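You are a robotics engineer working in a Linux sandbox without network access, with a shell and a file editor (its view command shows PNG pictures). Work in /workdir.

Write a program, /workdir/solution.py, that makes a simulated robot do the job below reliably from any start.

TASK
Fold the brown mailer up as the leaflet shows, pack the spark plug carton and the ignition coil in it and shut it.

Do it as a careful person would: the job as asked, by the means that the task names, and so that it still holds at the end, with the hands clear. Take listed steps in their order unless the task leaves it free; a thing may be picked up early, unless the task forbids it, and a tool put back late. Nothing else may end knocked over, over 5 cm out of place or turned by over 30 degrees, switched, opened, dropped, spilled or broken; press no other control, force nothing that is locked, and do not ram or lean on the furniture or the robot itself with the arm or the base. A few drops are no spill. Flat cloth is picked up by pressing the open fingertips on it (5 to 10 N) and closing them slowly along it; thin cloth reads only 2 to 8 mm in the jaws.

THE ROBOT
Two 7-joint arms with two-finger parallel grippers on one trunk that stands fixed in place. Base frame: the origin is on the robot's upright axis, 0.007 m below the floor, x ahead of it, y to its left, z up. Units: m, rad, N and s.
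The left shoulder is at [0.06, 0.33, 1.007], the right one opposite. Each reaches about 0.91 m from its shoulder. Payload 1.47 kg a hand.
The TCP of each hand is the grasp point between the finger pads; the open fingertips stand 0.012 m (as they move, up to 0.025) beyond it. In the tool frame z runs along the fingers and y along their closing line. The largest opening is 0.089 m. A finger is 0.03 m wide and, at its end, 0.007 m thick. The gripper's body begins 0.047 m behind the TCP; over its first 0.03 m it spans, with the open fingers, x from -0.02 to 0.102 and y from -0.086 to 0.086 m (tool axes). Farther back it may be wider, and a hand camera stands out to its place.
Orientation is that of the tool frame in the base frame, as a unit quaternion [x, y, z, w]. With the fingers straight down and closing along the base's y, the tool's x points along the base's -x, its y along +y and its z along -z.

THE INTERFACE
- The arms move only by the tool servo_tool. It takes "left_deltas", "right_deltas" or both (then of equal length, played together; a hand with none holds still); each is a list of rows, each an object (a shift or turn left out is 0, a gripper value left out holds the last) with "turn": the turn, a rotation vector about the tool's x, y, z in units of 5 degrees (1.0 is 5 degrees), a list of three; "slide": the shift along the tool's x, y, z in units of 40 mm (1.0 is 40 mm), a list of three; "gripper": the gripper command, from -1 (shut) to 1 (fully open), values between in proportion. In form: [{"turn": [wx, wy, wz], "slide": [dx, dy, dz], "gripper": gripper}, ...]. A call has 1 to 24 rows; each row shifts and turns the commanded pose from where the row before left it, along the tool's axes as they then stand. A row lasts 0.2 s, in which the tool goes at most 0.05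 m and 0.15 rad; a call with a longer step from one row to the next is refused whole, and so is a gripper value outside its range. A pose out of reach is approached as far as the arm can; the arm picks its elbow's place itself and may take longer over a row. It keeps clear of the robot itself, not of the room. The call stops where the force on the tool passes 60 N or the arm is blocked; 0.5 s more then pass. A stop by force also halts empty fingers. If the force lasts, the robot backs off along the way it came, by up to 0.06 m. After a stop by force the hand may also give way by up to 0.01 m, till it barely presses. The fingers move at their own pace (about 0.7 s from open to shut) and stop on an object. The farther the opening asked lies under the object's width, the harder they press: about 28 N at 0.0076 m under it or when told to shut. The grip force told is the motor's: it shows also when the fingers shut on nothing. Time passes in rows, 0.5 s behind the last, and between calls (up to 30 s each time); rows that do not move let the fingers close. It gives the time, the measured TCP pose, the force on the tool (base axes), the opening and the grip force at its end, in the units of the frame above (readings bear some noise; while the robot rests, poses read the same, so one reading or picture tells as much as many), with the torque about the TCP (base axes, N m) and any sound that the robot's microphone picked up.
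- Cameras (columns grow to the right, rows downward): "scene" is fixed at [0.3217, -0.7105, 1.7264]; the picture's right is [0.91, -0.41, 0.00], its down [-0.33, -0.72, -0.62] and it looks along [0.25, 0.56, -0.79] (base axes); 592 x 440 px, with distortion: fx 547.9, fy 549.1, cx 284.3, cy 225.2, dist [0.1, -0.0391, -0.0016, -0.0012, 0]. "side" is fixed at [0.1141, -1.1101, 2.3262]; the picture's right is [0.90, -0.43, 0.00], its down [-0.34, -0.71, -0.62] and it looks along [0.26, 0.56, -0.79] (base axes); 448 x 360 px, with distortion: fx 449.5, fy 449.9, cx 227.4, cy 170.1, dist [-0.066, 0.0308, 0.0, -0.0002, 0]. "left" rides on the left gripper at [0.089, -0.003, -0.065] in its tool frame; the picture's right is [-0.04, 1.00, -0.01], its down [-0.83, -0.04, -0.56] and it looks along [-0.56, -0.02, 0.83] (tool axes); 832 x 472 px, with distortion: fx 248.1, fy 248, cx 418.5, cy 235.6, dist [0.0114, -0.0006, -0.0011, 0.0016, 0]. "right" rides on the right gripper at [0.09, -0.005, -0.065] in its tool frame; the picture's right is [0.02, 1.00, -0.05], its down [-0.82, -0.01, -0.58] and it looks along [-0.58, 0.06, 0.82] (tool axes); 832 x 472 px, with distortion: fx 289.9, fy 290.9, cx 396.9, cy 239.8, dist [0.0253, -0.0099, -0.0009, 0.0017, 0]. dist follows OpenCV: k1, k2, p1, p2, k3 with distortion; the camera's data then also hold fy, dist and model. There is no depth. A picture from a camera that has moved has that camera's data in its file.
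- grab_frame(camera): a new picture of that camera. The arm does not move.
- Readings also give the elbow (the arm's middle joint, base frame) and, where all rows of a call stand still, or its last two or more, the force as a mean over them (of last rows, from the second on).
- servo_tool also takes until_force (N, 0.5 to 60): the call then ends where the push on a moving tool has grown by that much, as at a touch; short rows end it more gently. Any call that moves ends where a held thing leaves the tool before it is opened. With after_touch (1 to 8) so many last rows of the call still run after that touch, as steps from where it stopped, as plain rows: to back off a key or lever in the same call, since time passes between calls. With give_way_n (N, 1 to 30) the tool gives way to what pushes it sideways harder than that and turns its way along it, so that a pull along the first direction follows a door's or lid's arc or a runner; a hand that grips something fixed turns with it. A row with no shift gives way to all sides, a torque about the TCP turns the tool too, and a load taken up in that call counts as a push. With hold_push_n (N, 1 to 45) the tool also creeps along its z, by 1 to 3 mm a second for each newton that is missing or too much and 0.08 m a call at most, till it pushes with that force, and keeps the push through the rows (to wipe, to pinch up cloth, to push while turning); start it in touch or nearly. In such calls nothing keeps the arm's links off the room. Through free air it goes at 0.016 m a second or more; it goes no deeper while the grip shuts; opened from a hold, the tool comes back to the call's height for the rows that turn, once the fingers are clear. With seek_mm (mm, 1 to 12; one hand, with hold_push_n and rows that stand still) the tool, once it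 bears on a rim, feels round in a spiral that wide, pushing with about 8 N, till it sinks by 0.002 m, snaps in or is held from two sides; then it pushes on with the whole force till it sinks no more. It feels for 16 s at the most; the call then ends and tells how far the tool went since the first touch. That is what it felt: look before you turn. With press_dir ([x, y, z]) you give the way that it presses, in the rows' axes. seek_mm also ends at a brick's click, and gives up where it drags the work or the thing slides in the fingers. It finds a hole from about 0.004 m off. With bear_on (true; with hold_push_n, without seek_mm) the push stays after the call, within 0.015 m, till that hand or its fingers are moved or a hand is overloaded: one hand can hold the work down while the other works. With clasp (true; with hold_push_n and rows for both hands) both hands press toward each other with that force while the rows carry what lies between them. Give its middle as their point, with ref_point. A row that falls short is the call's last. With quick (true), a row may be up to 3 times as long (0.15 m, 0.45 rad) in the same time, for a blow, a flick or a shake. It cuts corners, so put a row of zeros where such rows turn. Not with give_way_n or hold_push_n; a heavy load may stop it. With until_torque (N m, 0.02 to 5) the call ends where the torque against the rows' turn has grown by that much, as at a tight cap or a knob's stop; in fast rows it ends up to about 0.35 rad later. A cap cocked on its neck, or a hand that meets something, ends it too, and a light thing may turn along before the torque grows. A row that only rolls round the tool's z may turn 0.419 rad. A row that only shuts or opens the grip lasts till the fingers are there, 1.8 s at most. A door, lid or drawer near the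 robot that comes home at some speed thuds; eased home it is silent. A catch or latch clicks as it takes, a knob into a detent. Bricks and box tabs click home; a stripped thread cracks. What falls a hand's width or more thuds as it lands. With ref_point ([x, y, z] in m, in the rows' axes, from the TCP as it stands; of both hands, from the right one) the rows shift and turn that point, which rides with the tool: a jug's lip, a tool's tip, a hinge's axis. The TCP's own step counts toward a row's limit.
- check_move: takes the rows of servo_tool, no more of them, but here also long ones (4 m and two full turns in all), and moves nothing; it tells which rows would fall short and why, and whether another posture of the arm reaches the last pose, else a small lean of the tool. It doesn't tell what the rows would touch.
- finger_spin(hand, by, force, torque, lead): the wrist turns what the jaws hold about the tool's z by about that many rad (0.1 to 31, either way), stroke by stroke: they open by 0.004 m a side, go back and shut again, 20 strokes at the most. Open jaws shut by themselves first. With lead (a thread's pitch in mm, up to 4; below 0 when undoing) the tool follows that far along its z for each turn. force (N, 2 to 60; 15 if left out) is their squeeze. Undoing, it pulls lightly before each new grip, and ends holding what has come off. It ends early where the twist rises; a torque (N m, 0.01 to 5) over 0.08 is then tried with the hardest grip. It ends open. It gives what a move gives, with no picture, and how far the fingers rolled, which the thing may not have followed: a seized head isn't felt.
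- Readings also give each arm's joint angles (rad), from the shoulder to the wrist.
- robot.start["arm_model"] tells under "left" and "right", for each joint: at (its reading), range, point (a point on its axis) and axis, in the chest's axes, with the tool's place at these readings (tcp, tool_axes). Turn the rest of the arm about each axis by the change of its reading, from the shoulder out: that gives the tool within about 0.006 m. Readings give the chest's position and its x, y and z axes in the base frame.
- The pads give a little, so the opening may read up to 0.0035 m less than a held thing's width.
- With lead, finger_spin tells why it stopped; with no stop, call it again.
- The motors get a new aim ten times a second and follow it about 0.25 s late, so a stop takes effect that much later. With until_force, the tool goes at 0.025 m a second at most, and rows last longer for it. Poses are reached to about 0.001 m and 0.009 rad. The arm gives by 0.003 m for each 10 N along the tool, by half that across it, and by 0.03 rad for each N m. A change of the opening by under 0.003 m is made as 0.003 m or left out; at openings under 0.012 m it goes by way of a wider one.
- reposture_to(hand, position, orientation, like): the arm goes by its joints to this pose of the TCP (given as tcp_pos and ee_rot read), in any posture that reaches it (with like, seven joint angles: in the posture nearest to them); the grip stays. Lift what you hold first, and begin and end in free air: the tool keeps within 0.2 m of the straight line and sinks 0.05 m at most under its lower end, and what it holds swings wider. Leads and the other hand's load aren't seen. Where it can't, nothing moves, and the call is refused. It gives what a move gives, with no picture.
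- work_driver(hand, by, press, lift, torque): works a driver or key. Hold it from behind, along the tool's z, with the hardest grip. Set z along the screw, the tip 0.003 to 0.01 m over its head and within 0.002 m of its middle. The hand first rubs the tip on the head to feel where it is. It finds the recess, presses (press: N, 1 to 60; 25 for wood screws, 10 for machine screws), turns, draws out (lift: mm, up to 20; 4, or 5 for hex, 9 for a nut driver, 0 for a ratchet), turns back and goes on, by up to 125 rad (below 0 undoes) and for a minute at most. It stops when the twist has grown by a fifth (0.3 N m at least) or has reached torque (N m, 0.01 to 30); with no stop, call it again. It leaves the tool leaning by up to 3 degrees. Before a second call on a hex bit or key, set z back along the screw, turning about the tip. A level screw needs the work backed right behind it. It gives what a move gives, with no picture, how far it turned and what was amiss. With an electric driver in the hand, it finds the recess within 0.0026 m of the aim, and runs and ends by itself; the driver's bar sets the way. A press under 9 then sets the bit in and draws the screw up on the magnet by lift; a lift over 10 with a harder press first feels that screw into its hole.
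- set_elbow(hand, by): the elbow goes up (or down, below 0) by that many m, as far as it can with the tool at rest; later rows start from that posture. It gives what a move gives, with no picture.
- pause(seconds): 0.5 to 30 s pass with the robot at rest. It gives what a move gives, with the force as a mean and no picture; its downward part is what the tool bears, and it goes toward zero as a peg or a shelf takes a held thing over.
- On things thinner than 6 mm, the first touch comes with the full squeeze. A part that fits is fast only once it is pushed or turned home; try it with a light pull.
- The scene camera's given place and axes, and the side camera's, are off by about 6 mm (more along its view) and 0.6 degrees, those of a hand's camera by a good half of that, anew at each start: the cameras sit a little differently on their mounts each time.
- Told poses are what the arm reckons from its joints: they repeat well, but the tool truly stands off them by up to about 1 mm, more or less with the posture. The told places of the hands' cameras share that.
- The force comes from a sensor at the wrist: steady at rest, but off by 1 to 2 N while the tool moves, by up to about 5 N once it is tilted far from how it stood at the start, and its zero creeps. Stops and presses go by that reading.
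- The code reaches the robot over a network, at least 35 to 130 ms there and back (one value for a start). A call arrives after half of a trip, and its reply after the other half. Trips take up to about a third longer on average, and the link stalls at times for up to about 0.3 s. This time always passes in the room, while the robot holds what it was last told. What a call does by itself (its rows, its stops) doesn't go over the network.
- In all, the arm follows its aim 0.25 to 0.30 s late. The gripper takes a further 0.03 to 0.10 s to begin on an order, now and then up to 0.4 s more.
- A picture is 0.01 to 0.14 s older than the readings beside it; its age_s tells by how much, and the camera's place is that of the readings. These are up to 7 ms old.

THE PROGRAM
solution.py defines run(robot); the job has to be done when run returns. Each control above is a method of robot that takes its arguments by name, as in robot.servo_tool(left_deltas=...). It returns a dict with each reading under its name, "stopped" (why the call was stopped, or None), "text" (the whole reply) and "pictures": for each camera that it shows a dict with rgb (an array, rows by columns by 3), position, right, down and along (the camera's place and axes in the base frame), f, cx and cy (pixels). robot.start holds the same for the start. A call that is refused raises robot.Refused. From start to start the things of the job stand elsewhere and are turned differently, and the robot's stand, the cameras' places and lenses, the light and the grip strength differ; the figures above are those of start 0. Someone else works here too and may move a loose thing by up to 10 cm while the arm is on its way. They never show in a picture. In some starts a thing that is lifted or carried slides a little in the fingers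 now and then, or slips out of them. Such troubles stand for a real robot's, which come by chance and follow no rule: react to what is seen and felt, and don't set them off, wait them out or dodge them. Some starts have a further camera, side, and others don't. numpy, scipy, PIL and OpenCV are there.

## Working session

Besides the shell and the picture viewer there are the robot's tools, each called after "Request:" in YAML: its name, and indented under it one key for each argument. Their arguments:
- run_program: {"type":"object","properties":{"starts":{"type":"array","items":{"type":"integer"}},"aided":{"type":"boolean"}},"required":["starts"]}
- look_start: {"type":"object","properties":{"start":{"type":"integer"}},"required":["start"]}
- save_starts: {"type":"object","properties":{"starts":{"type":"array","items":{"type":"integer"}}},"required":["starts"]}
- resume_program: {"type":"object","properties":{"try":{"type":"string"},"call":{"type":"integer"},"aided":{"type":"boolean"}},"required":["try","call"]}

Start 0 reads:
clock: 0.0
left_tcp_pos: [0.4344, 0.1584, 1.0419]
left_ee_rot: [0.0, 1.0, 0.0, -0.001]
left_wrist_force: [0.0, 0.0, 0.0]
left_wrist_torque: [0.0, 0.0, 0.0]
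left_width: 0.0888
left_grip_force: 0.0
left_joint angles: [0.88, -0.248, -0.4, 2.063, -0.098, 1.311, -2.625]
left_elbow: [0.0602, 0.362, 1.303]
right_tcp_pos: [0.311, -0.6415, 1.0371]
right_ee_rot: [0.001, 1.0, 0.001, 0.0]
right_wrist_force: [0.0, 0.0, 0.0]
right_wrist_torque: [0.0, 0.0, 0.0]
right_width: 0.0888
right_grip_force: 0.0
right_joint angles: [-0.658, -0.272, -0.208, 2.114, -0.056, 1.295, 2.3]
right_elbow: [0.03, -0.3212, 1.303]
chest position: [-0.0002, -0.0, 1.0071]
chest axes: [[1.0, 0.0004, 0.0], [-0.0004, 1.0, 0.0], [0.0, 0.0, 1.0]]
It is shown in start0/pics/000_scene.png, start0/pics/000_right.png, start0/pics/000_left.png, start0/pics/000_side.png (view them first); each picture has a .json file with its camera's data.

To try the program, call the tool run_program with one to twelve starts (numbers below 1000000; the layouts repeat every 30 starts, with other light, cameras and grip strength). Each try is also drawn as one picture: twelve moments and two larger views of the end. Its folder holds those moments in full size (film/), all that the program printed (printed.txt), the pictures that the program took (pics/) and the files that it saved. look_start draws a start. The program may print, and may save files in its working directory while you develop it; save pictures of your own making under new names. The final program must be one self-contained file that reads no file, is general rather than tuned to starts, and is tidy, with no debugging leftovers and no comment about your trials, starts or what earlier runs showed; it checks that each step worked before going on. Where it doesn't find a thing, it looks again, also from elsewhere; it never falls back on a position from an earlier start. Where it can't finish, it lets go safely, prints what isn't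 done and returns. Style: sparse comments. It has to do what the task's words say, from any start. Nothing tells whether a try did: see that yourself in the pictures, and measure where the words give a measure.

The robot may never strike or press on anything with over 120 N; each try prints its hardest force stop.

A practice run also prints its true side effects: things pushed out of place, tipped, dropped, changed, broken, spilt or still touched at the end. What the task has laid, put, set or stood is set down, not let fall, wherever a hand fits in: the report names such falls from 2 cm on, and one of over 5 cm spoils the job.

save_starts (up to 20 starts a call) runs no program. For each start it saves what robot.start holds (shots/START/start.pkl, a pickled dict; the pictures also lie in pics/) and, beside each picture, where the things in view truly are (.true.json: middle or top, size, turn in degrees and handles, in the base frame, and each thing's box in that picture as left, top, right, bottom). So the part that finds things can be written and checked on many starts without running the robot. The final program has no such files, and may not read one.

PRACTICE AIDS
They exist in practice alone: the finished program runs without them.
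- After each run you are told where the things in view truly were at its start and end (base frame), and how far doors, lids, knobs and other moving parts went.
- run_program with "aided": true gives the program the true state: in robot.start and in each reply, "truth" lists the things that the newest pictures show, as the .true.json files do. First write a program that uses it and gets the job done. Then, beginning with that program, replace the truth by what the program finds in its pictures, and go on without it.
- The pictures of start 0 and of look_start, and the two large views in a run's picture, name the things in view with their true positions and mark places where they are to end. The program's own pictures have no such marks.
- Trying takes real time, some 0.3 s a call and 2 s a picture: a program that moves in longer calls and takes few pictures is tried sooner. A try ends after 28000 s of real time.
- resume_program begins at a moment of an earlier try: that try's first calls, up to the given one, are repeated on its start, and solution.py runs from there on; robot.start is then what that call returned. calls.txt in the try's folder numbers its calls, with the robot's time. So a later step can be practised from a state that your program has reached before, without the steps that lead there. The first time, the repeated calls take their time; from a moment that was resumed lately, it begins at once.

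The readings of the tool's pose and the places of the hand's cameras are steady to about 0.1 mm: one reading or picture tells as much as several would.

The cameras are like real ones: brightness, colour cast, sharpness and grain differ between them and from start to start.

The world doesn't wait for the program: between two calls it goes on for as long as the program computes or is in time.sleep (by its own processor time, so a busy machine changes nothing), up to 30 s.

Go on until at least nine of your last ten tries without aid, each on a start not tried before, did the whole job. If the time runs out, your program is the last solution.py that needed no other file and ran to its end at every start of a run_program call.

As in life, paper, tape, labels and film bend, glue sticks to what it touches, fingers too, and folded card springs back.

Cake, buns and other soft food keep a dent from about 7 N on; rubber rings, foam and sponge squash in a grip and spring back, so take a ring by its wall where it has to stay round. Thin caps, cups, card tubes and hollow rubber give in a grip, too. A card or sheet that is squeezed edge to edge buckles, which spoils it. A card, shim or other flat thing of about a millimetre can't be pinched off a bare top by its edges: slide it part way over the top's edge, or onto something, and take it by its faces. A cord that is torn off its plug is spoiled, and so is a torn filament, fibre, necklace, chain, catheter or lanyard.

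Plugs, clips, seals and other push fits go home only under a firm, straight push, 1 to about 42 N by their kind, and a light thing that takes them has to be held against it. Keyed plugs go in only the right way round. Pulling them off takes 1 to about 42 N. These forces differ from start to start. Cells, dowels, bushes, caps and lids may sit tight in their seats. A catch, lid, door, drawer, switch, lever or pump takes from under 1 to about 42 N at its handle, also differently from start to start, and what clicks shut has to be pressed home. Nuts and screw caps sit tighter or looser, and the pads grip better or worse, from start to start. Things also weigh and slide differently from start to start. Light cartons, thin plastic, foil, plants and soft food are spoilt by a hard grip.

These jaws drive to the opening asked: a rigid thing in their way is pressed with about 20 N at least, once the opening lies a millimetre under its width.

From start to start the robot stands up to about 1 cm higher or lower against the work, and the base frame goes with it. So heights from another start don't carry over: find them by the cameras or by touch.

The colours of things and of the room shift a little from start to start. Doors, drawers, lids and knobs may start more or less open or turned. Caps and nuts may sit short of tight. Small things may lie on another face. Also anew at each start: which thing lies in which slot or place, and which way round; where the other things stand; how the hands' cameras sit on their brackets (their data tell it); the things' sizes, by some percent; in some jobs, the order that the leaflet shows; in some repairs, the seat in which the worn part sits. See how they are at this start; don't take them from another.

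```bash
cd /workdir; ls -laR . | head -50; cat start0/pics/*.json; nproc; free -g; python3 -c "import cv2, scipy, numpy; print(cv2.__version__, scipy.__version__, numpy.__version__)"
```

```text
.:
total 16
drwxr-xr-x  4 agent agent 4096 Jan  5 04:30 .
drwxr-xr-x 22 root  root  4096 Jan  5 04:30 ..
drwxr-xr-x  2 agent agent 4096 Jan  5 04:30 pics
drwxr-xr-x  3 agent agent 4096 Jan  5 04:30 start0

./pics:
total 8
drwxr-xr-x 2 agent agent 4096 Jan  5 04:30 .
drwxr-xr-x 4 agent agent 4096 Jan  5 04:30 ..

./start0:
total 12
drwxr-xr-x 3 agent agent 4096 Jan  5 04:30 .
drwxr-xr-x 4 agent agent 4096 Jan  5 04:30 ..
drwxr-xr-x 2 agent agent 4096 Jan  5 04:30 pics

./start0/pics:
total 1600
drwxr-xr-x 2 agent agent   4096 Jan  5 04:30 .
drwxr-xr-x 3 agent agent   4096 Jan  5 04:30 ..
-rw-r--r-- 1 agent agent    271 Jan  1  1970 000_left.json
-rw-r--r-- 1 agent agent 405059 Jan  1  1970 000_left.png
-rw-r--r-- 1 agent agent    278 Jan  1  1970 000_right.json
-rw-r--r-- 1 agent agent 545407 Jan  1  1970 000_right.png
-rw-r--r-- 1 agent agent    274 Jan  1  1970 000_scene.json
-rw-r--r-- 1 agent agent 407902 Jan  1  1970 000_scene.png
-rw-r--r-- 1 agent agent    274 Jan  1  1970 000_side.json
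-rw-r--r-- 1 agent agent 247654 Jan  1  1970 000_side.png
{"position": [0.3451, 0.1561, 1.1077], "right": [0.0449, 0.999, 0.005], "down": [0.8276, -0.04, 0.56], "along": [0.5596, -0.021, -0.8285], "f": 248.1, "cx": 418.5, "cy": 235.6, "fy": 248.0, "dist": [0.0114, -0.0006, -0.0011, 0.0016, 0], "model": "radial", "age_s": 0.027}{"position": [0.2205, -0.6452, 1.1026], "right": [-0.0209, 0.9983, 0.053], "down": [0.8162, -0.0136, 0.5776], "along": [0.5774, 0.0555, -0.8146], "f": 289.9, "cx": 396.9, "cy": 239.8, "fy": 290.9, "dist": [0.0253, -0.0099, -0.0009, 0.0017, 0], "model": "radial", "age_s": 0.022}{"position": [0.3217, -0.7105, 1.7264], "right": [0.9108, -0.4128, 0.0], "down": [-0.3254, -0.718, -0.6152], "along": [0.254, 0.5604, -0.7883], "f": 547.9, "cx": 284.3, "cy": 225.2, "fy": 549.1, "dist": [0.1, -0.0391, -0.0016, -0.0012, 0], "model": "radial", "age_s": 0.025}{"position": [0.1141, -1.1101, 2.3262], "right": [0.9042, -0.4272, 0.0], "down": [-0.3368, -0.7129, -0.6151], "along": [0.2628, 0.5561, -0.7885], "f": 449.5, "cx": 227.4, "cy": 170.1, "fy": 449.9, "dist": [-0.066, 0.0308, 0.0, -0.0002, 0], "model": "radial", "age_s": 0.053}2
               total        used        free      shared  buff/cache   available
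Mem:               3           0           3           0           0           3
Swap:              0           0           0
4.12.0 1.16.1 2.3.5
```

View /workdir/start0/pics/000_scene.png

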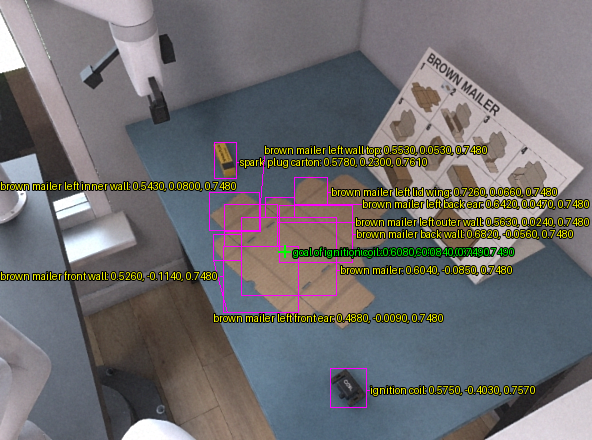

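View /workdir/start0/pics/000_right.png

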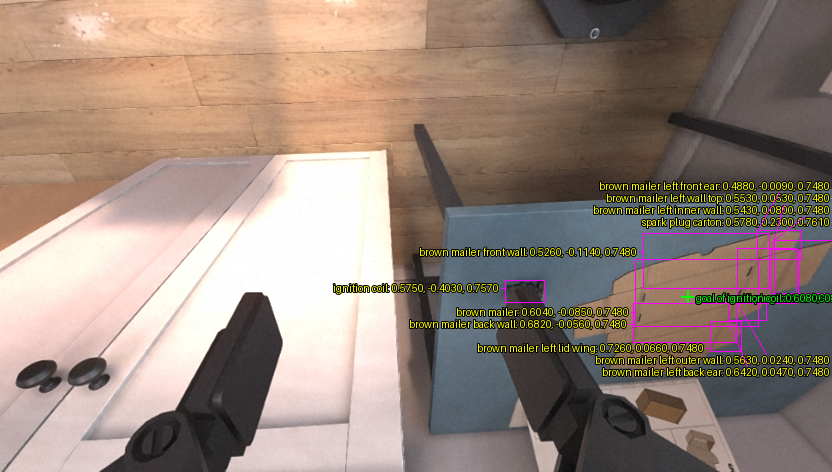

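View /workdir/start0/pics/000_left.png

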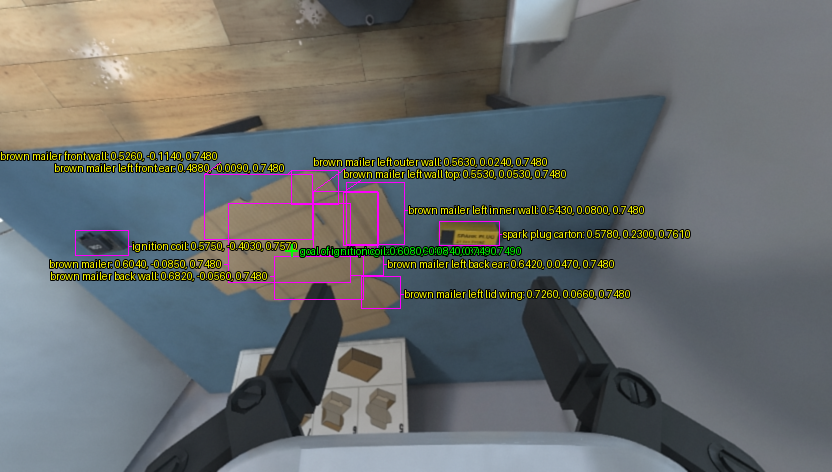

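View /workdir/start0/pics/000_side.png

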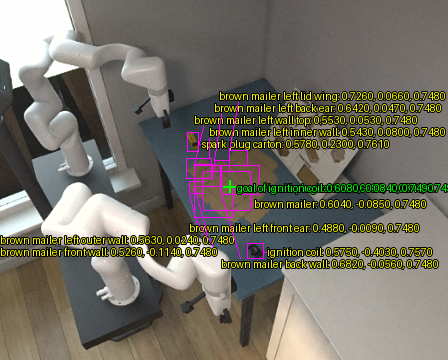

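Request:
save_starts:
  starts: [0,1,2,3,4,5,6,7,8,9,10,11,12,13,14,15,16,17,18,19]

```text
shots/0: start.pkl, pics/000_scene.true.json, pics/000_right.true.json, pics/000_left.true.json, pics/000_side.true.json
shots/1: start.pkl, pics/000_scene.true.json, pics/000_right.true.json, pics/000_left.true.json, pics/000_side.true.json
shots/2: start.pkl, pics/000_scene.true.json, pics/000_right.true.json, pics/000_left.true.json, pics/000_side.true.json
shots/3: start.pkl, pics/000_scene.true.json, pics/000_right.true.json, pics/000_left.true.json, pics/000_side.true.json
shots/4: start.pkl, pics/000_scene.true.json, pics/000_right.true.json, pics/000_left.true.json, pics/000_side.true.json
shots/5: start.pkl, pics/000_scene.true.json, pics/000_right.true.json, pics/000_left.true.json, pics/000_side.true.json
shots/6: start.pkl, pics/000_scene.true.json, pics/000_right.true.json, pics/000_left.true.json, pics/000_side.true.json
shots/7: start.pkl, pics/000_scene.true.json, pics/000_right.true.json, pics/000_left.true.json, pics/000_side.true.json
shots/8: start.pkl, pics/000_scene.true.json, pics/000_right.true.json, pics/000_left.true.json, pics/000_side.true.json
shots/9: start.pkl, pics/000_scene.true.json, pics/000_right.true.json, pics/000_left.true.json, pics/000_side.true.json
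shots/10: start.pkl, pics/000_scene.true.json, pics/000_right.true.json, pics/000_left.true.json, pics/000_side.true.json
shots/11: start.pkl, pics/000_scene.true.json, pics/000_right.true.json, pics/000_left.true.json, pics/000_side.true.json
shots/12: start.pkl, pics/000_scene.true.json, pics/000_right.true.json, pics/000_left.true.json, pics/000_side.true.json
shots/13: start.pkl, pics/000_scene.true.json, pics/000_right.true.json, pics/000_left.true.json, pics/000_side.true.json
shots/14: start.pkl, pics/000_scene.true.json, pics/000_right.true.json, pics/000_left.true.json, pics/000_side.true.json
shots/15: start.pkl, pics/000_scene.true.json, pics/000_right.true.json, pics/000_left.true.json, pics/000_side.true.json
shots/16: start.pkl, pics/000_scene.true.json, pics/000_right.true.json, pics/000_left.true.json, pics/000_side.true.json
shots/17: start.pkl, pics/000_scene.true.json, pics/000_right.true.json, pics/000_left.true.json, pics/000_side.true.json
shots/18: start.pkl, pics/000_scene.true.json, pics/000_right.true.json, pics/000_left.true.json, pics/000_side.true.json
shots/19: start.pkl, pics/000_scene.true.json, pics/000_right.true.json, pics/000_left.true.json, pics/000_side.true.json
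```

```bash
cd /workdir; ls shots/0 shots/0/pics; cat shots/0/pics/000_scene.true.json; echo; python3 -c "
import pickle
d=pickle.load(open('shots/0/start.pkl','rb'))
for k,v in d.items():
    if k=='pictures':
        for c,p in v.items():
            print(c,{a:(b if a!='rgb' else b.shape) for a,b in p.items()})
    else: print(k,v)
"
```

```text
shots/0:
pics
start.pkl

shots/0/pics:
000_left.json
000_left.png
000_left.true.json
000_right.json
000_right.png
000_right.true.json
000_scene.json
000_scene.png
000_scene.true.json
000_side.json
000_side.png
000_side.true.json
{"time_s": 0.0, "things": [{"name": "brown mailer", "centre": [0.604, -0.085, 0.748], "size": [0.179, 0.112, 0.002], "yaw": -70.0, "tilt": 0, "foot_top_z": [0.747, 0.749], "box": [241, 217, 336, 295]}, {"name": "spark plug carton", "centre": [0.578, 0.23, 0.761], "size": [0.093, 0.028, 0.028], "yaw": 85.0, "tilt": 0, "foot_top_z": [0.747, 0.774], "box": [214, 142, 236, 178]}, {"name": "brown mailer inside", "top": [0.608, -0.084, 0.749], "size": [0.137, 0.086], "yaw": -70.0}, {"name": "ignition coil", "centre": [0.575, -0.403, 0.757], "size": [0.059, 0.041, 0.02], "yaw": -80.0, "tilt": 0, "foot_top_z": [0.747, 0.767], "box": [330, 368, 366, 407]}, {"name": "brown mailer left inner wall", "centre": [0.543, 0.08, 0.748], "handles": [[0.536, 0.098, 0.748]], "moves": "turns", "axis": [0.94, 0.35, 0.0], "pivot": [0.552, 0.055, 0.748], "now": 0.0, "shut_open": [90.0, 0.0], "box": [209, 192, 259, 230]}, {"name": "brown mailer left wall top", "centre": [0.553, 0.053, 0.748], "moves": "turns", "axis": [0.94, 0.35, 0.0], "pivot": [0.554, 0.05, 0.748], "now": 0.0, "shut_open": [90.0, 0.0], "box": [224, 204, 260, 231]}, {"name": "brown mailer left front ear", "centre": [0.488, -0.009, 0.748], "handles": [[0.485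, 0.01, 0.748]], "moves": "turns", "axis": [0.94, 0.35, 0.0], "pivot": [0.495, -0.033, 0.748], "now": -0.0, "shut_open": [90.0, 0.0], "box": [213, 234, 241, 260]}, {"name": "brown mailer left outer wall", "centre": [0.563, 0.024, 0.748], "moves": "turns", "axis": [0.94, 0.35, 0.0], "pivot": [0.573, -0.001, 0.748], "now": -0.0, "shut_open": [90.0, 0.0], "box": [224, 204, 277, 246]}, {"name": "brown mailer left back ear", "centre": [0.642, 0.047, 0.748], "handles": [[0.632, 0.064, 0.748]], "moves": "turns", "axis": [0.94, 0.35, 0.0], "pivot": [0.653, 0.025, 0.748], "now": 0.0, "shut_open": [90.0, 0.0], "box": [265, 197, 294, 217]}, {"name": "brown mailer front wall", "centre": [0.526, -0.114, 0.748], "moves": "turns", "axis": [-0.35, 0.94, 0.0], "pivot": [0.551, -0.105, 0.748], "now": 0.0, "shut_open": [90.0, 0.0], "box": [223, 246, 298, 312]}, {"name": "brown mailer left lid wing", "centre": [0.726, 0.066, 0.748], "handles": [[0.731, 0.087, 0.748]], "moves": "turns", "axis": [0.94, 0.35, 0.0], "pivot": [0.731, 0.046, 0.748], "now": 0.0, "shut_open": [90.0, 0.0], "box": [294, 177, 327, 205]}, {"name": "brown mailer back wall", "centre": [0.682, -0.056, 0.748], "moves": "turns", "axis": [0.35, -0.94, 0.0], "pivot": [0.657, -0.066, 0.748], "now": -0.0, "shut_open": [90.0, 0.0], "box": [279, 205, 352, 262]}]}
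stopped None
text clock: 0.0
left_tcp_pos: [0.4344, 0.1584, 1.0419]
left_ee_rot: [0.0, 1.0, 0.0, -0.001]
left_wrist_force: [0.0, 0.0, 0.0]
left_wrist_torque: [0.0, 0.0, 0.0]
left_width: 0.0888
left_grip_force: 0.0
left_joint angles: [0.88, -0.248, -0.4, 2.063, -0.098, 1.311, -2.625]
left_elbow: [0.0602, 0.362, 1.303]
right_tcp_pos: [0.311, -0.6415, 1.0371]
right_ee_rot: [0.001, 1.0, 0.001, 0.0]
right_wrist_force: [0.0, 0.0, 0.0]
right_wrist_torque: [0.0, 0.0, 0.0]
right_width: 0.0888
right_grip_force: 0.0
right_joint angles: [-0.658, -0.272, -0.208, 2.114, -0.056, 1.295, 2.3]
right_elbow: [0.03, -0.3212, 1.303]
chest position: [-0.0002, -0.0, 1.0071]
chest axes: [[1.0, 0.0004, 0.0], [-0.0004, 1.0, 0.0], [0.0, 0.0, 1.0]]
clock 0.0
left_tcp_pos [0.4344, 0.1584, 1.0419]
left_ee_rot [0.0, 1.0, 0.0, -0.001]
left_wrist_force [0.0, 0.0, 0.0]
left_wrist_torque [0.0, 0.0, 0.0]
left_width 0.0888
left_grip_force 0.0
left_joint angles [0.88, -0.248, -0.4, 2.063, -0.098, 1.311, -2.625]
left_elbow [0.0602, 0.362, 1.303]
right_tcp_pos [0.311, -0.6415, 1.0371]
right_ee_rot [0.001, 1.0, 0.001, 0.0]
right_wrist_force [0.0, 0.0, 0.0]
right_wrist_torque [0.0, 0.0, 0.0]
right_width 0.0888
right_grip_force 0.0
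right_joint angles [-0.658, -0.272, -0.208, 2.114, -0.056, 1.295, 2.3]
right_elbow [0.03, -0.3212, 1.303]
chest position [-0.0002, -0.0, 1.0071]
chest axes [[1.0, 0.0004, 0.0], [-0.0004, 1.0, 0.0], [0.0, 0.0, 1.0]]
scene {'position': array([ 0.3217, -0.7105,  1.7264]), 'right': array([ 0.9108, -0.4128,  0.    ]), 'down': array([-0.3254, -0.718 , -0.6152]), 'along': array([ 0.254 ,  0.5604, -0.7883]), 'f': 547.9, 'cx': 284.3, 'cy': 225.2, 'fy': 549.1, 'dist': array([ 0.1   , -0.0391, -0.0016, -0.0012,  0.    ]), 'model': 'radial', 'age_s': 0.025, 'rgb': (440, 592, 3)}
right {'position': array([ 0.2205, -0.6452,  1.1026]), 'right': array([-0.0209,  0.9983,  0.053 ]), 'down': array([ 0.8162, -0.0136,  0.5776]), 'along': array([ 0.5774,  0.0555, -0.8146]), 'f': 289.9, 'cx': 396.9, 'cy': 239.8, 'fy': 290.9, 'dist': array([ 0.0253, -0.0099, -0.0009,  0.0017,  0.    ]), 'model': 'radial', 'age_s': 0.022, 'rgb': (472, 832, 3)}
left {'position': array([0.3451, 0.1561, 1.1077]), 'right': array([0.0449, 0.999 , 0.005 ]), 'down': array([ 0.8276, -0.04  ,  0.56  ]), 'along': array([ 0.5596, -0.021 , -0.8285]), 'f': 248.1, 'cx': 418.5, 'cy': 235.6, 'fy': 248.0, 'dist': array([ 0.0114, -0.0006, -0.0011,  0.0016,  0.    ]), 'model': 'radial', 'age_s': 0.027, 'rgb': (472, 832, 3)}
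side {'position': array([ 0.1141, -1.1101,  2.3262]), 'right': array([ 0.9042, -0.4272,  0.    ]), 'down': array([-0.3368, -0.7129, -0.6151]), 'along': array([ 0.2628,  0.5561, -0.7885]), 'f': 449.5, 'cx': 227.4, 'cy': 170.1, 'fy': 449.9, 'dist': array([-0.066 ,  0.0308,  0.    , -0.0002,  0.    ]), 'model': 'radial', 'age_s': 0.053, 'rgb': (360, 448, 3)}
arm_model {'left': {'at': [0.87947, -0.24766, -0.39951, 2.06228, -0.09844, 1.31022, -2.62532], 'range': [[-3.05433, 3.05433], [-2.02458, 2.05949], [-3.05433, 3.05433], [-0.05236, 3.15905], [-3.05433, 3.05433], [-1.65806, 3.10669], [-3.05433, 3.05433]], 'point': [[0.06, 0.33, 0.0], [0.06, 0.33, 0.0], [0.0142, 0.3853, 0.2841], [0.0598, 0.3622, 0.2959], [0.3686, 0.1956, 0.2819], [0.3686, 0.1956, 0.2819], [0.4346, 0.1581, 0.1848]], 'axis': [[0.0, 0.0, -1.0], [0.7704, 0.6376, 0.0], [0.1563, -0.1888, -0.9695], [0.4693, 0.8779, -0.0953], [-0.84, 0.4771, 0.2584], [0.4938, 0.8696, -0.0004], [0.001, -0.0001, 1.0]], 'slides': [False, False, False, False, False, False, False], 'tcp': [0.4345, 0.1581, 0.035], 'tool_axes': [[-1.0, 0.0002, 0.001], [0.0002, 1.0, 0.0001], [-0.001, 0.0001, -1.0]]}, 'right': {'at': [-0.65869, -0.27192, -0.20752, 2.11377, -0.05568, 1.29573, 2.30034], 'range': [[-3.05433, 3.05433], [-2.02458, 2.05949], [-3.05433, 3.05433], [-0.05236, 3.15905], [-3.05433, 3.05433], [-1.65806, 3.10669], [-3.05433, 3.05433]], 'point': [[0.06, -0.33, 0.0], [0.06, -0.33, 0.0], [-0.0022, -0.2818, 0.2822], [0.0303, -0.3207, 0.296], [0.2602, -0.5854, 0.2771], [0.2602, -0.5854, 0.2771], [0.3108, -0.642, 0.18]], 'axis': [[0.0, 0.0, 1.0], [0.612, 0.7908, 0.0], [-0.2125, 0.1644, 0.9632], [0.7558, 0.6524, 0.0553], [0.64, -0.7184, -0.2726], [0.747, 0.6648, 0.0018], [0.0007, 0.0019, -1.0]], 'slides': [False, False, False, False, False, False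, False], 'tcp': [0.3109, -0.6417, 0.0302], 'tool_axes': [[-1.0, 0.0023, -0.0007], [0.0023, 1.0, 0.0019], [0.0007, 0.0019, -1.0]]}}
```

Request:
save_starts:
  starts: [20,21,22,23,24,25,26,27,28,29]

```text
shots/20: start.pkl, pics/000_scene.true.json, pics/000_right.true.json, pics/000_left.true.json, pics/000_side.true.json
shots/21: start.pkl, pics/000_scene.true.json, pics/000_right.true.json, pics/000_left.true.json, pics/000_side.true.json
shots/22: start.pkl, pics/000_scene.true.json, pics/000_right.true.json, pics/000_left.true.json, pics/000_side.true.json
shots/23: start.pkl, pics/000_scene.true.json, pics/000_right.true.json, pics/000_left.true.json, pics/000_side.true.json
shots/24: start.pkl, pics/000_scene.true.json, pics/000_right.true.json, pics/000_left.true.json, pics/000_side.true.json
shots/25: start.pkl, pics/000_scene.true.json, pics/000_right.true.json, pics/000_left.true.json, pics/000_side.true.json
shots/26: start.pkl, pics/000_scene.true.json, pics/000_right.true.json, pics/000_left.true.json, pics/000_side.true.json
shots/27: start.pkl, pics/000_scene.true.json, pics/000_right.true.json, pics/000_left.true.json, pics/000_side.true.json
shots/28: start.pkl, pics/000_scene.true.json, pics/000_right.true.json, pics/000_left.true.json, pics/000_side.true.json
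shots/29: start.pkl, pics/000_scene.true.json, pics/000_right.true.json, pics/000_left.true.json, pics/000_side.true.json
```

```bash
cd /workdir; cat > summ.py <<'E'
import json,glob,pickle,numpy as np,cv2
ims=[]
for s in range(30):
    T={}
    for f in glob.glob(f'shots/{s}/pics/*.true.json'):
        for t in json.load(open(f))['things']: T[t['name']]=t
    d=pickle.load(open(f'shots/{s}/start.pkl','rb'))
    print(s,list(d['pictures']),d['left_tcp_pos'],d['right_tcp_pos'])
    for n,t in T.items():
        if 'moves' not in t: print('   ',n,t.get('centre',t.get('top')),t['size'],t['yaw'],t.get('tilt'))
    print('    ',[n.replace('brown mailer ','') for n in T if 'moves' in T[n]])
    ims.append(cv2.resize(d['pictures']['scene']['rgb'],(592,440)))
for k in range(0,30,6):
    cv2.imwrite(f'pics/sc{k}.png',np.vstack([np.hstack(ims[k:k+3]),np.hstack(ims[k+3:k+6])])[...,::-1])
E
python3 summ.py
```

```text
0 ['scene', 'right', 'left', 'side'] [0.4344, 0.1584, 1.0419] [0.311, -0.6415, 1.0371]
    brown mailer [0.604, -0.085, 0.748] [0.179, 0.112, 0.002] -70.0 0
    spark plug carton [0.578, 0.23, 0.761] [0.093, 0.028, 0.028] 85.0 0
    brown mailer inside [0.608, -0.084, 0.749] [0.137, 0.086] -70.0 None
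    ignition coil [0.575, -0.403, 0.757] [0.059, 0.041, 0.02] -80.0 0
     ['left inner wall', 'left wall top', 'left front ear', 'left outer wall', 'left back ear', 'front wall', 'left lid wing', 'back wall']
1 ['scene', 'right', 'left', 'side'] [0.399, 0.235, 1.0798] [0.3623, -0.5926, 1.0312]
    brown mailer [0.454, 0.03, 0.741] [0.179, 0.112, 0.002] -32.0 0
    spark plug carton [0.59, -0.321, 0.753] [0.087, 0.026, 0.026] 149.0 0
    brown mailer inside [0.457, 0.033, 0.742] [0.137, 0.086] -32.0 None
    ignition coil [0.445, 0.311, 0.751] [0.06, 0.041, 0.022] -36.0 0
     ['left lid wing', 'left back ear', 'left wall top', 'left inner wall', 'left outer wall', 'lid', 'back wall', 'tuck flap', 'left front ear', 'right lid wing', 'right back ear', 'front wall']
2 ['scene', 'right', 'left', 'side'] [0.4278, 0.1778, 1.0788] [0.4958, -0.2466, 0.9972]
    brown mailer [0.584, -0.009, 0.75] [0.179, 0.112, 0.002] -131.0 0
    spark plug carton [0.643, 0.188, 0.761] [0.086, 0.025, 0.025] 7.0 0
    brown mailer inside [0.587, -0.012, 0.751] [0.137, 0.086] -131.0 None
    ignition coil [0.555, -0.271, 0.759] [0.065, 0.045, 0.021] 22.0 0
     ['right inner wall', 'right back ear', 'right wall top', 'right outer wall', 'right lid wing', 'right front ear', 'back wall', 'lid', 'front wall', 'left front ear', 'tuck flap', 'left outer wall']
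3 ['scene', 'right', 'left', 'side'] [0.438, 0.1497, 0.9914] [0.4209, -0.1927, 1.0187]
    brown mailer [0.578, -0.025, 0.743] [0.179, 0.112, 0.002] -144.0 0
    spark plug carton [0.648, 0.195, 0.754] [0.086, 0.025, 0.025] -43.0 0
    brown mailer inside [0.58, -0.028, 0.744] [0.137, 0.086] -144.0 None
    ignition coil [0.523, -0.374, 0.753] [0.064, 0.044, 0.022] 157.0 0
     ['right inner wall', 'front wall', 'right wall top', 'right outer wall', 'right back ear', 'right front ear', 'left front ear', 'right lid wing', 'left outer wall', 'back wall', 'left wall top', 'lid']
4 ['scene', 'right', 'left', 'side'] [0.4606, 0.045, 1.0169] [0.4459, -0.4055, 1.012]
    brown mailer [0.608, -0.178, 0.744] [0.179, 0.112, 0.002] -109.0 0
    spark plug carton [0.755, 0.026, 0.756] [0.085, 0.025, 0.025] 129.0 0
    brown mailer inside [0.612, -0.179, 0.746] [0.137, 0.086] -109.0 None
    ignition coil [0.537, -0.528, 0.755] [0.063, 0.043, 0.023] 2.0 0
     ['right inner wall', 'right wall top', 'left front ear', 'right front ear', 'right outer wall', 'front wall', 'left inner wall', 'left wall top', 'left outer wall', 'right back ear', 'right lid wing', 'left back ear']
5 ['scene', 'right', 'left', 'side'] [0.4577, 0.0677, 0.9879] [0.4524, -0.3176, 0.9895]
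    brown mailer [0.571, -0.058, 0.737] [0.179, 0.112, 0.002] -70.0 0
    spark plug carton [0.684, -0.467, 0.748] [0.084, 0.025, 0.025] -147.0 0
    brown mailer inside [0.575, -0.057, 0.738] [0.137, 0.086] -70.0 None
    ignition coil [0.708, 0.154, 0.746] [0.058, 0.04, 0.022] 76.0 0
     ['left front ear', 'left wall top', 'left inner wall', 'left outer wall', 'left back ear', 'right front ear', 'front wall', 'right inner wall', 'right wall top', 'back wall', 'right outer wall', 'left lid wing']
6 ['scene', 'right', 'left', 'side'] [0.4355, 0.1564, 1.0377] [0.4469, -0.6718, 1.0052]
    brown mailer [0.593, 0.017, 0.743] [0.179, 0.112, 0.002] -53.0 0
    spark plug carton [0.602, 0.299, 0.754] [0.085, 0.025, 0.025] -67.0 0
    brown mailer inside [0.596, 0.019, 0.744] [0.137, 0.086] -53.0 None
    ignition coil [0.603, -0.271, 0.752] [0.061, 0.042, 0.021] 178.0 0
     ['left inner wall', 'left wall top', 'left outer wall', 'left front ear', 'left back ear', 'front wall', 'left lid wing', 'back wall', 'lid', 'right front ear', 'right outer wall']
7 ['scene', 'right', 'left', 'side'] [0.3782, 0.1014, 1.0629] [0.4111, -0.2127, 1.0785]
    brown mailer [0.593, -0.028, 0.739] [0.179, 0.112, 0.002] -100.0 0
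    spark plug carton [0.674, -0.309, 0.752] [0.09, 0.027, 0.027] 40.0 0
    brown mailer inside [0.597, -0.029, 0.741] [0.137, 0.086] -100.0 None
    ignition coil [0.748, 0.234, 0.75] [0.059, 0.041, 0.023] 121.0 0
     ['left front ear', 'right front ear', 'front wall', 'right inner wall', 'right wall top', 'right outer wall', 'left outer wall', 'left wall top', 'left inner wall', 'right back ear']
8 ['scene', 'right', 'left', 'side'] [0.4432, 0.1338, 0.9994] [0.4083, -0.2177, 1.0242]
    brown mailer [0.582, -0.1, 0.74] [0.179, 0.112, 0.002] -33.0 0
    spark plug carton [0.531, -0.436, 0.753] [0.095, 0.028, 0.028] 13.0 0
    brown mailer inside [0.584, -0.097, 0.741] [0.137, 0.086] -33.0 None
    ignition coil [0.541, 0.256, 0.749] [0.063, 0.044, 0.022] -146.0 0
     ['left inner wall', 'left back ear', 'left lid wing', 'left wall top', 'left front ear', 'left outer wall', 'front wall', 'back wall', 'lid', 'right front ear', 'tuck flap', 'right outer wall']
9 ['scene', 'right', 'left', 'side'] [0.4428, 0.2388, 1.0501] [0.4329, -0.1637, 1.0207]
    brown mailer [0.536, 0.008, 0.751] [0.179, 0.112, 0.002] -115.0 0
    spark plug carton [0.518, 0.395, 0.764] [0.095, 0.028, 0.028] 115.0 0
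    brown mailer inside [0.54, 0.006, 0.752] [0.137, 0.086] -115.0 None
    ignition coil [0.554, -0.251, 0.761] [0.058, 0.04, 0.023] -119.0 0
     ['right inner wall', 'right wall top', 'right outer wall', 'right front ear', 'right back ear', 'left front ear', 'front wall', 'right lid wing', 'back wall', 'left inner wall', 'left wall top', 'left outer wall']
10 ['scene', 'right', 'left', 'side'] [0.4611, 0.0376, 0.9984] [0.4946, -0.4196, 1.0025]
    brown mailer [0.582, -0.134, 0.741] [0.179, 0.112, 0.002] -117.0 0
    spark plug carton [0.594, 0.141, 0.753] [0.093, 0.027, 0.027] 167.0 0
    brown mailer inside [0.586, -0.136, 0.742] [0.137, 0.086] -117.0 None
    ignition coil [0.493, -0.407, 0.751] [0.058, 0.04, 0.023] -114.0 0
     ['left front ear', 'right inner wall', 'front wall', 'right wall top', 'left outer wall', 'right outer wall', 'right back ear', 'left wall top', 'left inner wall', 'right front ear', 'right lid wing', 'left back ear']
11 ['scene', 'right', 'left', 'side'] [0.4542, 0.0904, 1.0494] [0.4108, -0.2786, 1.074]
    brown mailer [0.613, -0.083, 0.748] [0.179, 0.112, 0.002] -50.0 0
    spark plug carton [0.546, 0.182, 0.76] [0.09, 0.027, 0.027] 0.0 0
    brown mailer inside [0.616, -0.081, 0.749] [0.137, 0.086] -50.0 None
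    ignition coil [0.489, -0.368, 0.757] [0.058, 0.04, 0.02] 55.0 0
     ['left inner wall', 'left wall top', 'left outer wall', 'left front ear', 'left back ear', 'left lid wing', 'front wall', 'right front ear', 'back wall', 'lid', 'right outer wall', 'right wall top']
12 ['scene', 'right', 'left', 'side'] [0.3889, 0.0454, 1.0672] [0.418, -0.2723, 1.0794]
    brown mailer [0.568, -0.137, 0.748] [0.179, 0.112, 0.002] -71.0 0
    spark plug carton [0.516, 0.196, 0.76] [0.093, 0.027, 0.027] 141.0 0
    brown mailer inside [0.572, -0.135, 0.749] [0.137, 0.086] -71.0 None
    ignition coil [0.675, -0.449, 0.757] [0.063, 0.044, 0.021] 144.0 0
     ['left front ear', 'left inner wall', 'left wall top', 'right front ear', 'front wall', 'left outer wall', 'right outer wall', 'right wall top', 'right inner wall', 'left back ear', 'right back ear', 'back wall']
13 ['scene', 'right', 'left', 'side'] [0.4523, 0.0992, 1.0336] [0.4174, -0.2921, 1.0776]
    brown mailer [0.621, -0.115, 0.736] [0.179, 0.112, 0.002] 20.0 0
    spark plug carton [0.566, 0.208, 0.747] [0.083, 0.025, 0.025] 23.0 0
    brown mailer inside [0.619, -0.111, 0.737] [0.137, 0.086] 20.0 None
    ignition coil [0.642, -0.445, 0.747] [0.062, 0.043, 0.024] 112.0 0
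     ['tuck flap', 'left lid wing', 'lid', 'left back ear', 'back wall', 'right lid wing', 'left inner wall', 'left front ear', 'left wall top', 'left outer wall', 'right back ear', 'front wall']
14 ['scene', 'right', 'left', 'side'] [0.4831, 0.1259, 1.0072] [0.5355, -0.2918, 1.025]
    brown mailer [0.62, -0.088, 0.738] [0.179, 0.112, 0.002] 18.0 0
    spark plug carton [0.497, 0.255, 0.75] [0.094, 0.028, 0.028] -74.0 0
    brown mailer inside [0.619, -0.084, 0.739] [0.137, 0.086] 18.0 None
    ignition coil [0.474, -0.296, 0.747] [0.066, 0.046, 0.021] -1.0 0
     ['tuck flap', 'left lid wing', 'lid', 'left front ear', 'left back ear', 'back wall', 'right lid wing', 'front wall', 'left wall top', 'left outer wall', 'left inner wall', 'right back ear']
15 ['scene', 'right', 'left', 'side'] [0.4473, 0.1197, 1.0417] [0.4074, -0.2189, 1.0668]
    brown mailer [0.599, -0.129, 0.743] [0.179, 0.112, 0.002] -54.0 0
    spark plug carton [0.612, 0.18, 0.753] [0.082, 0.024, 0.024] 10.0 0
    brown mailer inside [0.602, -0.127, 0.744] [0.137, 0.086] -54.0 None
    ignition coil [0.507, -0.298, 0.753] [0.058, 0.04, 0.023] -93.0 0
     ['left inner wall', 'left wall top', 'left outer wall', 'front wall', 'left back ear', 'left front ear', 'right front ear', 'left lid wing', 'right outer wall', 'back wall', 'right wall top', 'lid']
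16 ['scene', 'right', 'left', 'side'] [0.5282, 0.0161, 1.0333] [0.3608, -0.2894, 1.0899]
    brown mailer [0.581, -0.283, 0.749] [0.179, 0.112, 0.002] 17.0 0
    spark plug carton [0.581, 0.186, 0.76] [0.085, 0.025, 0.025] -36.0 0
    brown mailer inside [0.58, -0.279, 0.75] [0.137, 0.086] 17.0 None
    ignition coil [0.633, -0.489, 0.758] [0.058, 0.04, 0.021] -17.0 0
     ['tuck flap', 'lid', 'right lid wing', 'left lid wing', 'left inner wall', 'left wall top', 'left back ear', 'left outer wall', 'back wall', 'right back ear', 'left front ear', 'right outer wall']
17 ['scene', 'right', 'left', 'side'] [0.4451, 0.127, 1.0613] [0.4616, -0.2944, 0.9856]
    brown mailer [0.605, -0.068, 0.737] [0.179, 0.112, 0.002] -71.0 0
    spark plug carton [0.613, -0.384, 0.748] [0.082, 0.024, 0.024] -32.0 0
    brown mailer inside [0.608, -0.067, 0.739] [0.137, 0.086] -71.0 None
    ignition coil [0.652, 0.299, 0.748] [0.059, 0.041, 0.023] -39.0 0
     ['right front ear', 'right inner wall', 'right wall top', 'front wall', 'right outer wall', 'left inner wall', 'left front ear', 'left wall top', 'left outer wall', 'right back ear', 'left back ear', 'back wall']
18 ['scene', 'right', 'left', 'side'] [0.4385, 0.1475, 1.0182] [0.3936, -0.2428, 1.0567]
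    brown mailer [0.619, -0.084, 0.749] [0.179, 0.112, 0.002] 15.0 0
    spark plug carton [0.704, 0.301, 0.76] [0.083, 0.025, 0.025] -75.0 0
    brown mailer inside [0.618, -0.08, 0.75] [0.137, 0.086] 15.0 None
    ignition coil [0.573, -0.281, 0.759] [0.059, 0.041, 0.021] 110.0 0
     ['left lid wing', 'tuck flap', 'lid', 'left back ear', 'left inner wall', 'left wall top', 'left front ear', 'back wall', 'left outer wall', 'right lid wing', 'right back ear', 'front wall']
19 ['scene', 'right', 'left', 'side'] [0.4221, 0.1889, 1.0483] [0.4067, -0.222, 1.0705]
    brown mailer [0.579, -0.008, 0.74] [0.179, 0.112, 0.002] -134.0 0
    spark plug carton [0.692, 0.285, 0.752] [0.09, 0.026, 0.026] -94.0 0
    brown mailer inside [0.582, -0.01, 0.741] [0.137, 0.086] -134.0 None
    ignition coil [0.714, -0.37, 0.749] [0.059, 0.041, 0.022] 103.0 0
     ['right inner wall', 'front wall', 'right wall top', 'left front ear', 'right outer wall', 'right back ear', 'right front ear', 'right lid wing', 'left outer wall', 'left wall top', 'left inner wall', 'back wall']
20 ['scene', 'right', 'left', 'side'] [0.4895, 0.0932, 0.9902] [0.4385, -0.3059, 0.9987]
    brown mailer [0.618, -0.2, 0.744] [0.179, 0.112, 0.002] -6.0 0
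    spark plug carton [0.802, 0.123, 0.757] [0.095, 0.028, 0.028] -142.0 0
    brown mailer inside [0.618, -0.196, 0.745] [0.137, 0.086] -6.0 None
    ignition coil [0.611, -0.387, 0.754] [0.06, 0.041, 0.022] 83.0 0
     ['left front ear', 'left lid wing', 'left inner wall', 'left wall top', 'left outer wall', 'tuck flap', 'front wall', 'lid', 'left back ear', 'back wall', 'right lid wing', 'right front ear']
21 ['scene', 'right', 'left', 'side'] [0.4181, 0.1986, 1.0557] [0.4201, -0.1926, 1.0646]
    brown mailer [0.455, 0.047, 0.743] [0.179, 0.112, 0.002] -110.0 0
    spark plug carton [0.434, 0.26, 0.755] [0.086, 0.026, 0.026] -156.0 0
    brown mailer inside [0.459, 0.045, 0.744] [0.137, 0.086] -110.0 None
    ignition coil [0.603, -0.264, 0.753] [0.063, 0.043, 0.022] -162.0 0
     ['left front ear', 'left outer wall', 'left wall top', 'left inner wall', 'right inner wall', 'right wall top', 'front wall', 'right outer wall', 'right back ear', 'left back ear', 'right front ear', 'right lid wing']
22 ['scene', 'right', 'left', 'side'] [0.4404, 0.1422, 1.0118] [0.451, -0.2857, 0.9746]
    brown mailer [0.642, -0.104, 0.734] [0.179, 0.112, 0.002] 136.0 0
    spark plug carton [0.599, -0.414, 0.746] [0.091, 0.027, 0.027] 169.0 0
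    brown mailer inside [0.639, -0.106, 0.735] [0.137, 0.086] 136.0 None
    ignition coil [0.651, 0.161, 0.744] [0.064, 0.044, 0.024] 88.0 0
     ['tuck flap', 'lid', 'right lid wing', 'left lid wing', 'back wall', 'right inner wall', 'right back ear', 'left back ear', 'right wall top', 'right outer wall', 'right front ear', 'left outer wall']
23 ['scene', 'right', 'left', 'side'] [0.3008, 0.4624, 1.0143] [0.4477, -0.4297, 1.0203]
    brown mailer [0.518, 0.278, 0.746] [0.179, 0.112, 0.002] -56.0 0
    spark plug carton [0.343, 0.642, 0.757] [0.085, 0.025, 0.025] 69.0 0
    brown mailer inside [0.521, 0.28, 0.747] [0.137, 0.086] -56.0 None
    ignition coil [0.841, 0.071, 0.755] [0.066, 0.046, 0.022] 174.0 0
     ['left inner wall', 'left wall top', 'left front ear', 'left outer wall', 'left back ear', 'front wall', 'left lid wing', 'back wall']
24 ['scene', 'right', 'left', 'side'] [0.4378, 0.2536, 0.9943] [0.4325, -0.1647, 1.0245]
    brown mailer [0.583, 0.053, 0.751] [0.179, 0.112, 0.002] -53.0 0
    spark plug carton [0.647, 0.321, 0.763] [0.088, 0.026, 0.026] -150.0 0
    brown mailer inside [0.586, 0.056, 0.752] [0.137, 0.086] -53.0 None
    ignition coil [0.647, -0.319, 0.76] [0.066, 0.046, 0.02] 89.0 0
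     ['left inner wall', 'left wall top', 'left outer wall', 'left back ear', 'left front ear', 'right front ear', 'left lid wing', 'front wall', 'back wall', 'right outer wall', 'right wall top', 'lid']
25 ['scene', 'right', 'left', 'side'] [0.4149, 0.2053, 1.087] [0.4266, -0.1797, 1.0719]
    brown mailer [0.575, -0.05, 0.749] [0.179, 0.112, 0.002] -60.0 0
    spark plug carton [0.554, 0.303, 0.76] [0.086, 0.025, 0.025] -68.0 0
    brown mailer inside [0.579, -0.048, 0.75] [0.137, 0.086] -60.0 None
    ignition coil [0.698, -0.26, 0.759] [0.058, 0.04, 0.023] -55.0 0
     ['front wall', 'right front ear', 'left inner wall', 'left wall top', 'left front ear', 'right outer wall', 'left outer wall', 'right wall top', 'left back ear', 'right inner wall', 'back wall', 'right back ear']
26 ['scene', 'right', 'left', 'side'] [0.5771, 0.2039, 0.9768] [0.5155, -0.315, 1.0266]
    brown mailer [0.598, -0.106, 0.74] [0.179, 0.112, 0.002] -18.0 0
    spark plug carton [0.636, 0.399, 0.751] [0.087, 0.026, 0.026] -85.0 0
    brown mailer inside [0.599, -0.102, 0.741] [0.137, 0.086] -18.0 None
    ignition coil [0.616, -0.319, 0.75] [0.063, 0.044, 0.022] -82.0 0
     ['left lid wing', 'tuck flap', 'lid', 'left back ear', 'front wall', 'left front ear', 'back wall', 'right lid wing', 'right front ear', 'left outer wall', 'left wall top', 'left inner wall']
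27 ['scene', 'right', 'left', 'side'] [0.4172, 0.2003, 1.0477] [0.5093, -0.2373, 0.991]
    brown mailer [0.588, -0.014, 0.741] [0.179, 0.112, 0.002] 122.0 0
    spark plug carton [0.635, -0.336, 0.752] [0.083, 0.024, 0.024] 40.0 0
    brown mailer inside [0.584, -0.016, 0.742] [0.137, 0.086] 122.0 None
    ignition coil [0.501, 0.39, 0.751] [0.064, 0.044, 0.022] 127.0 0
     ['left lid wing', 'left back ear', 'lid', 'tuck flap', 'back wall', 'left wall top', 'left inner wall', 'left outer wall', 'right inner wall', 'right wall top', 'right outer wall', 'right back ear']
28 ['scene', 'right', 'left', 'side'] [0.4486, 0.1156, 1.0459] [0.3968, -0.2379, 1.0796]
    brown mailer [0.425, -0.021, 0.748] [0.179, 0.112, 0.002] -170.0 0
    spark plug carton [0.392, -0.326, 0.76] [0.088, 0.026, 0.026] 21.0 0
    brown mailer inside [0.425, -0.025, 0.75] [0.137, 0.086] -170.0 None
    ignition coil [0.605, 0.235, 0.757] [0.063, 0.044, 0.021] 46.0 0
     ['front wall', 'left front ear', 'left outer wall', 'right lid wing', 'left wall top', 'tuck flap', 'lid', 'right front ear', 'left inner wall', 'right back ear', 'back wall', 'right outer wall']
29 ['scene', 'right', 'left', 'side'] [0.4349, 0.1583, 0.9962] [0.4861, -0.2478, 1.0063]
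    brown mailer [0.597, -0.024, 0.74] [0.179, 0.112, 0.002] -151.0 0
    spark plug carton [0.687, -0.374, 0.751] [0.086, 0.025, 0.025] -3.0 0
    brown mailer inside [0.598, -0.028, 0.741] [0.137, 0.086] -151.0 None
    ignition coil [0.588, 0.223, 0.749] [0.064, 0.045, 0.021] -57.0 0
     ['right lid wing', 'right back ear', 'right inner wall', 'front wall', 'right front ear', 'right wall top', 'right outer wall', 'lid', 'back wall', 'left front ear', 'tuck flap', 'left outer wall']
```

View /workdir/pics/sc0.png

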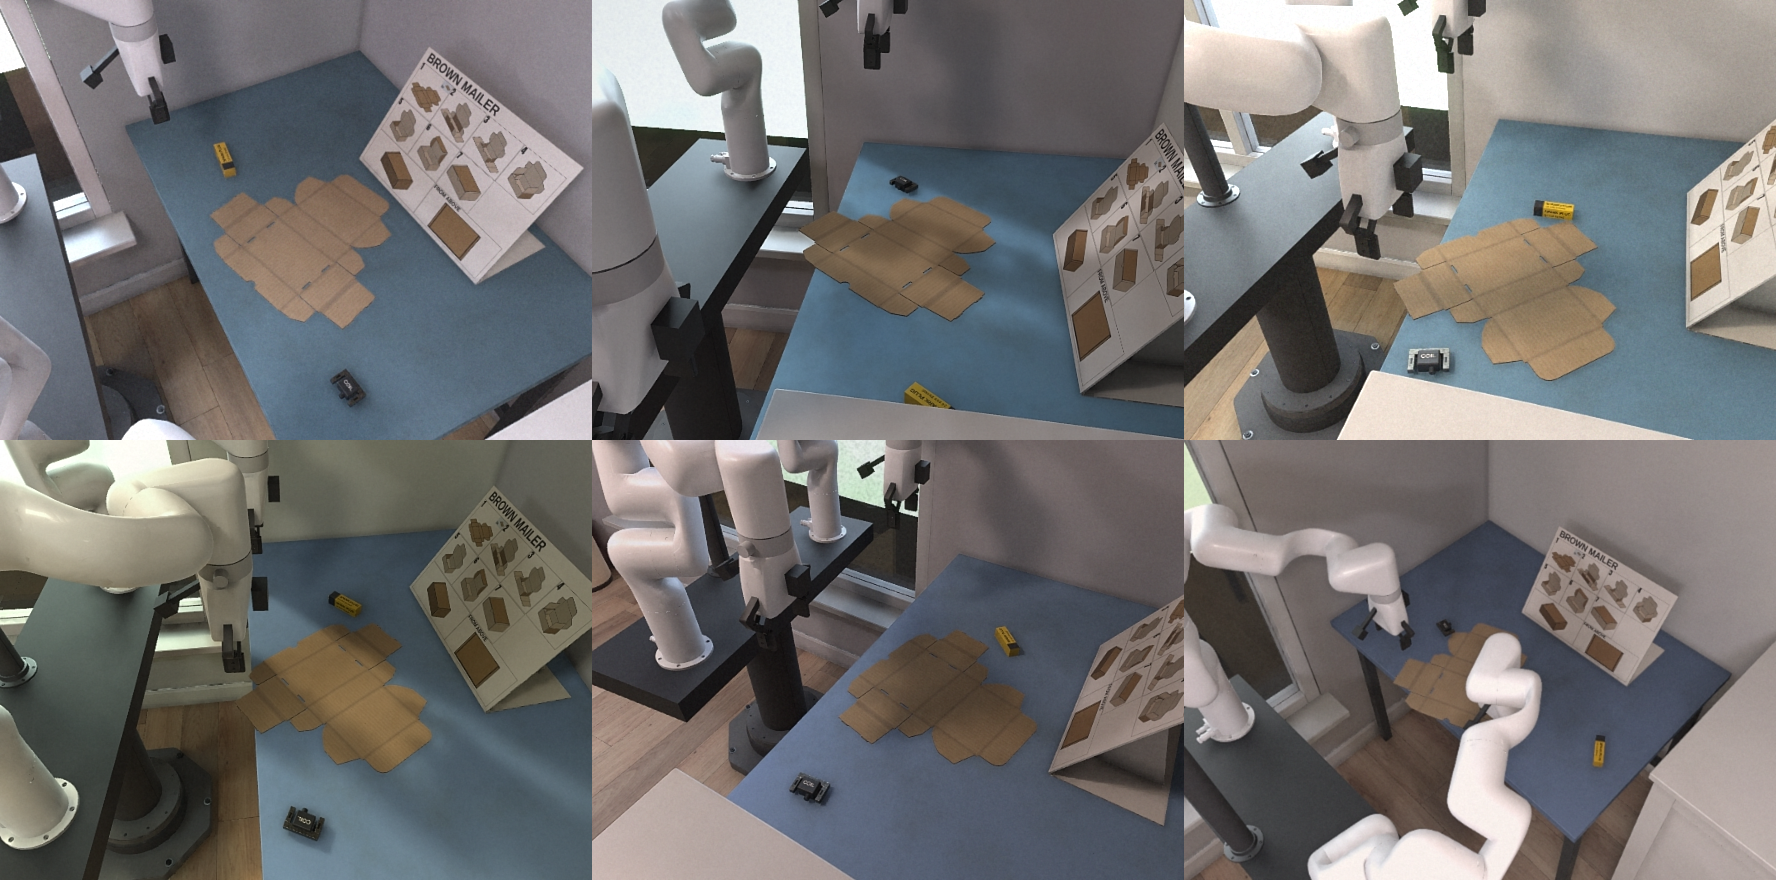

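```bash
cd /workdir; ls . pics
```

```text
.:
pics
shots
start0
summ.py

pics:
sc0.png
sc12.png
sc18.png
sc24.png
sc6.png
```

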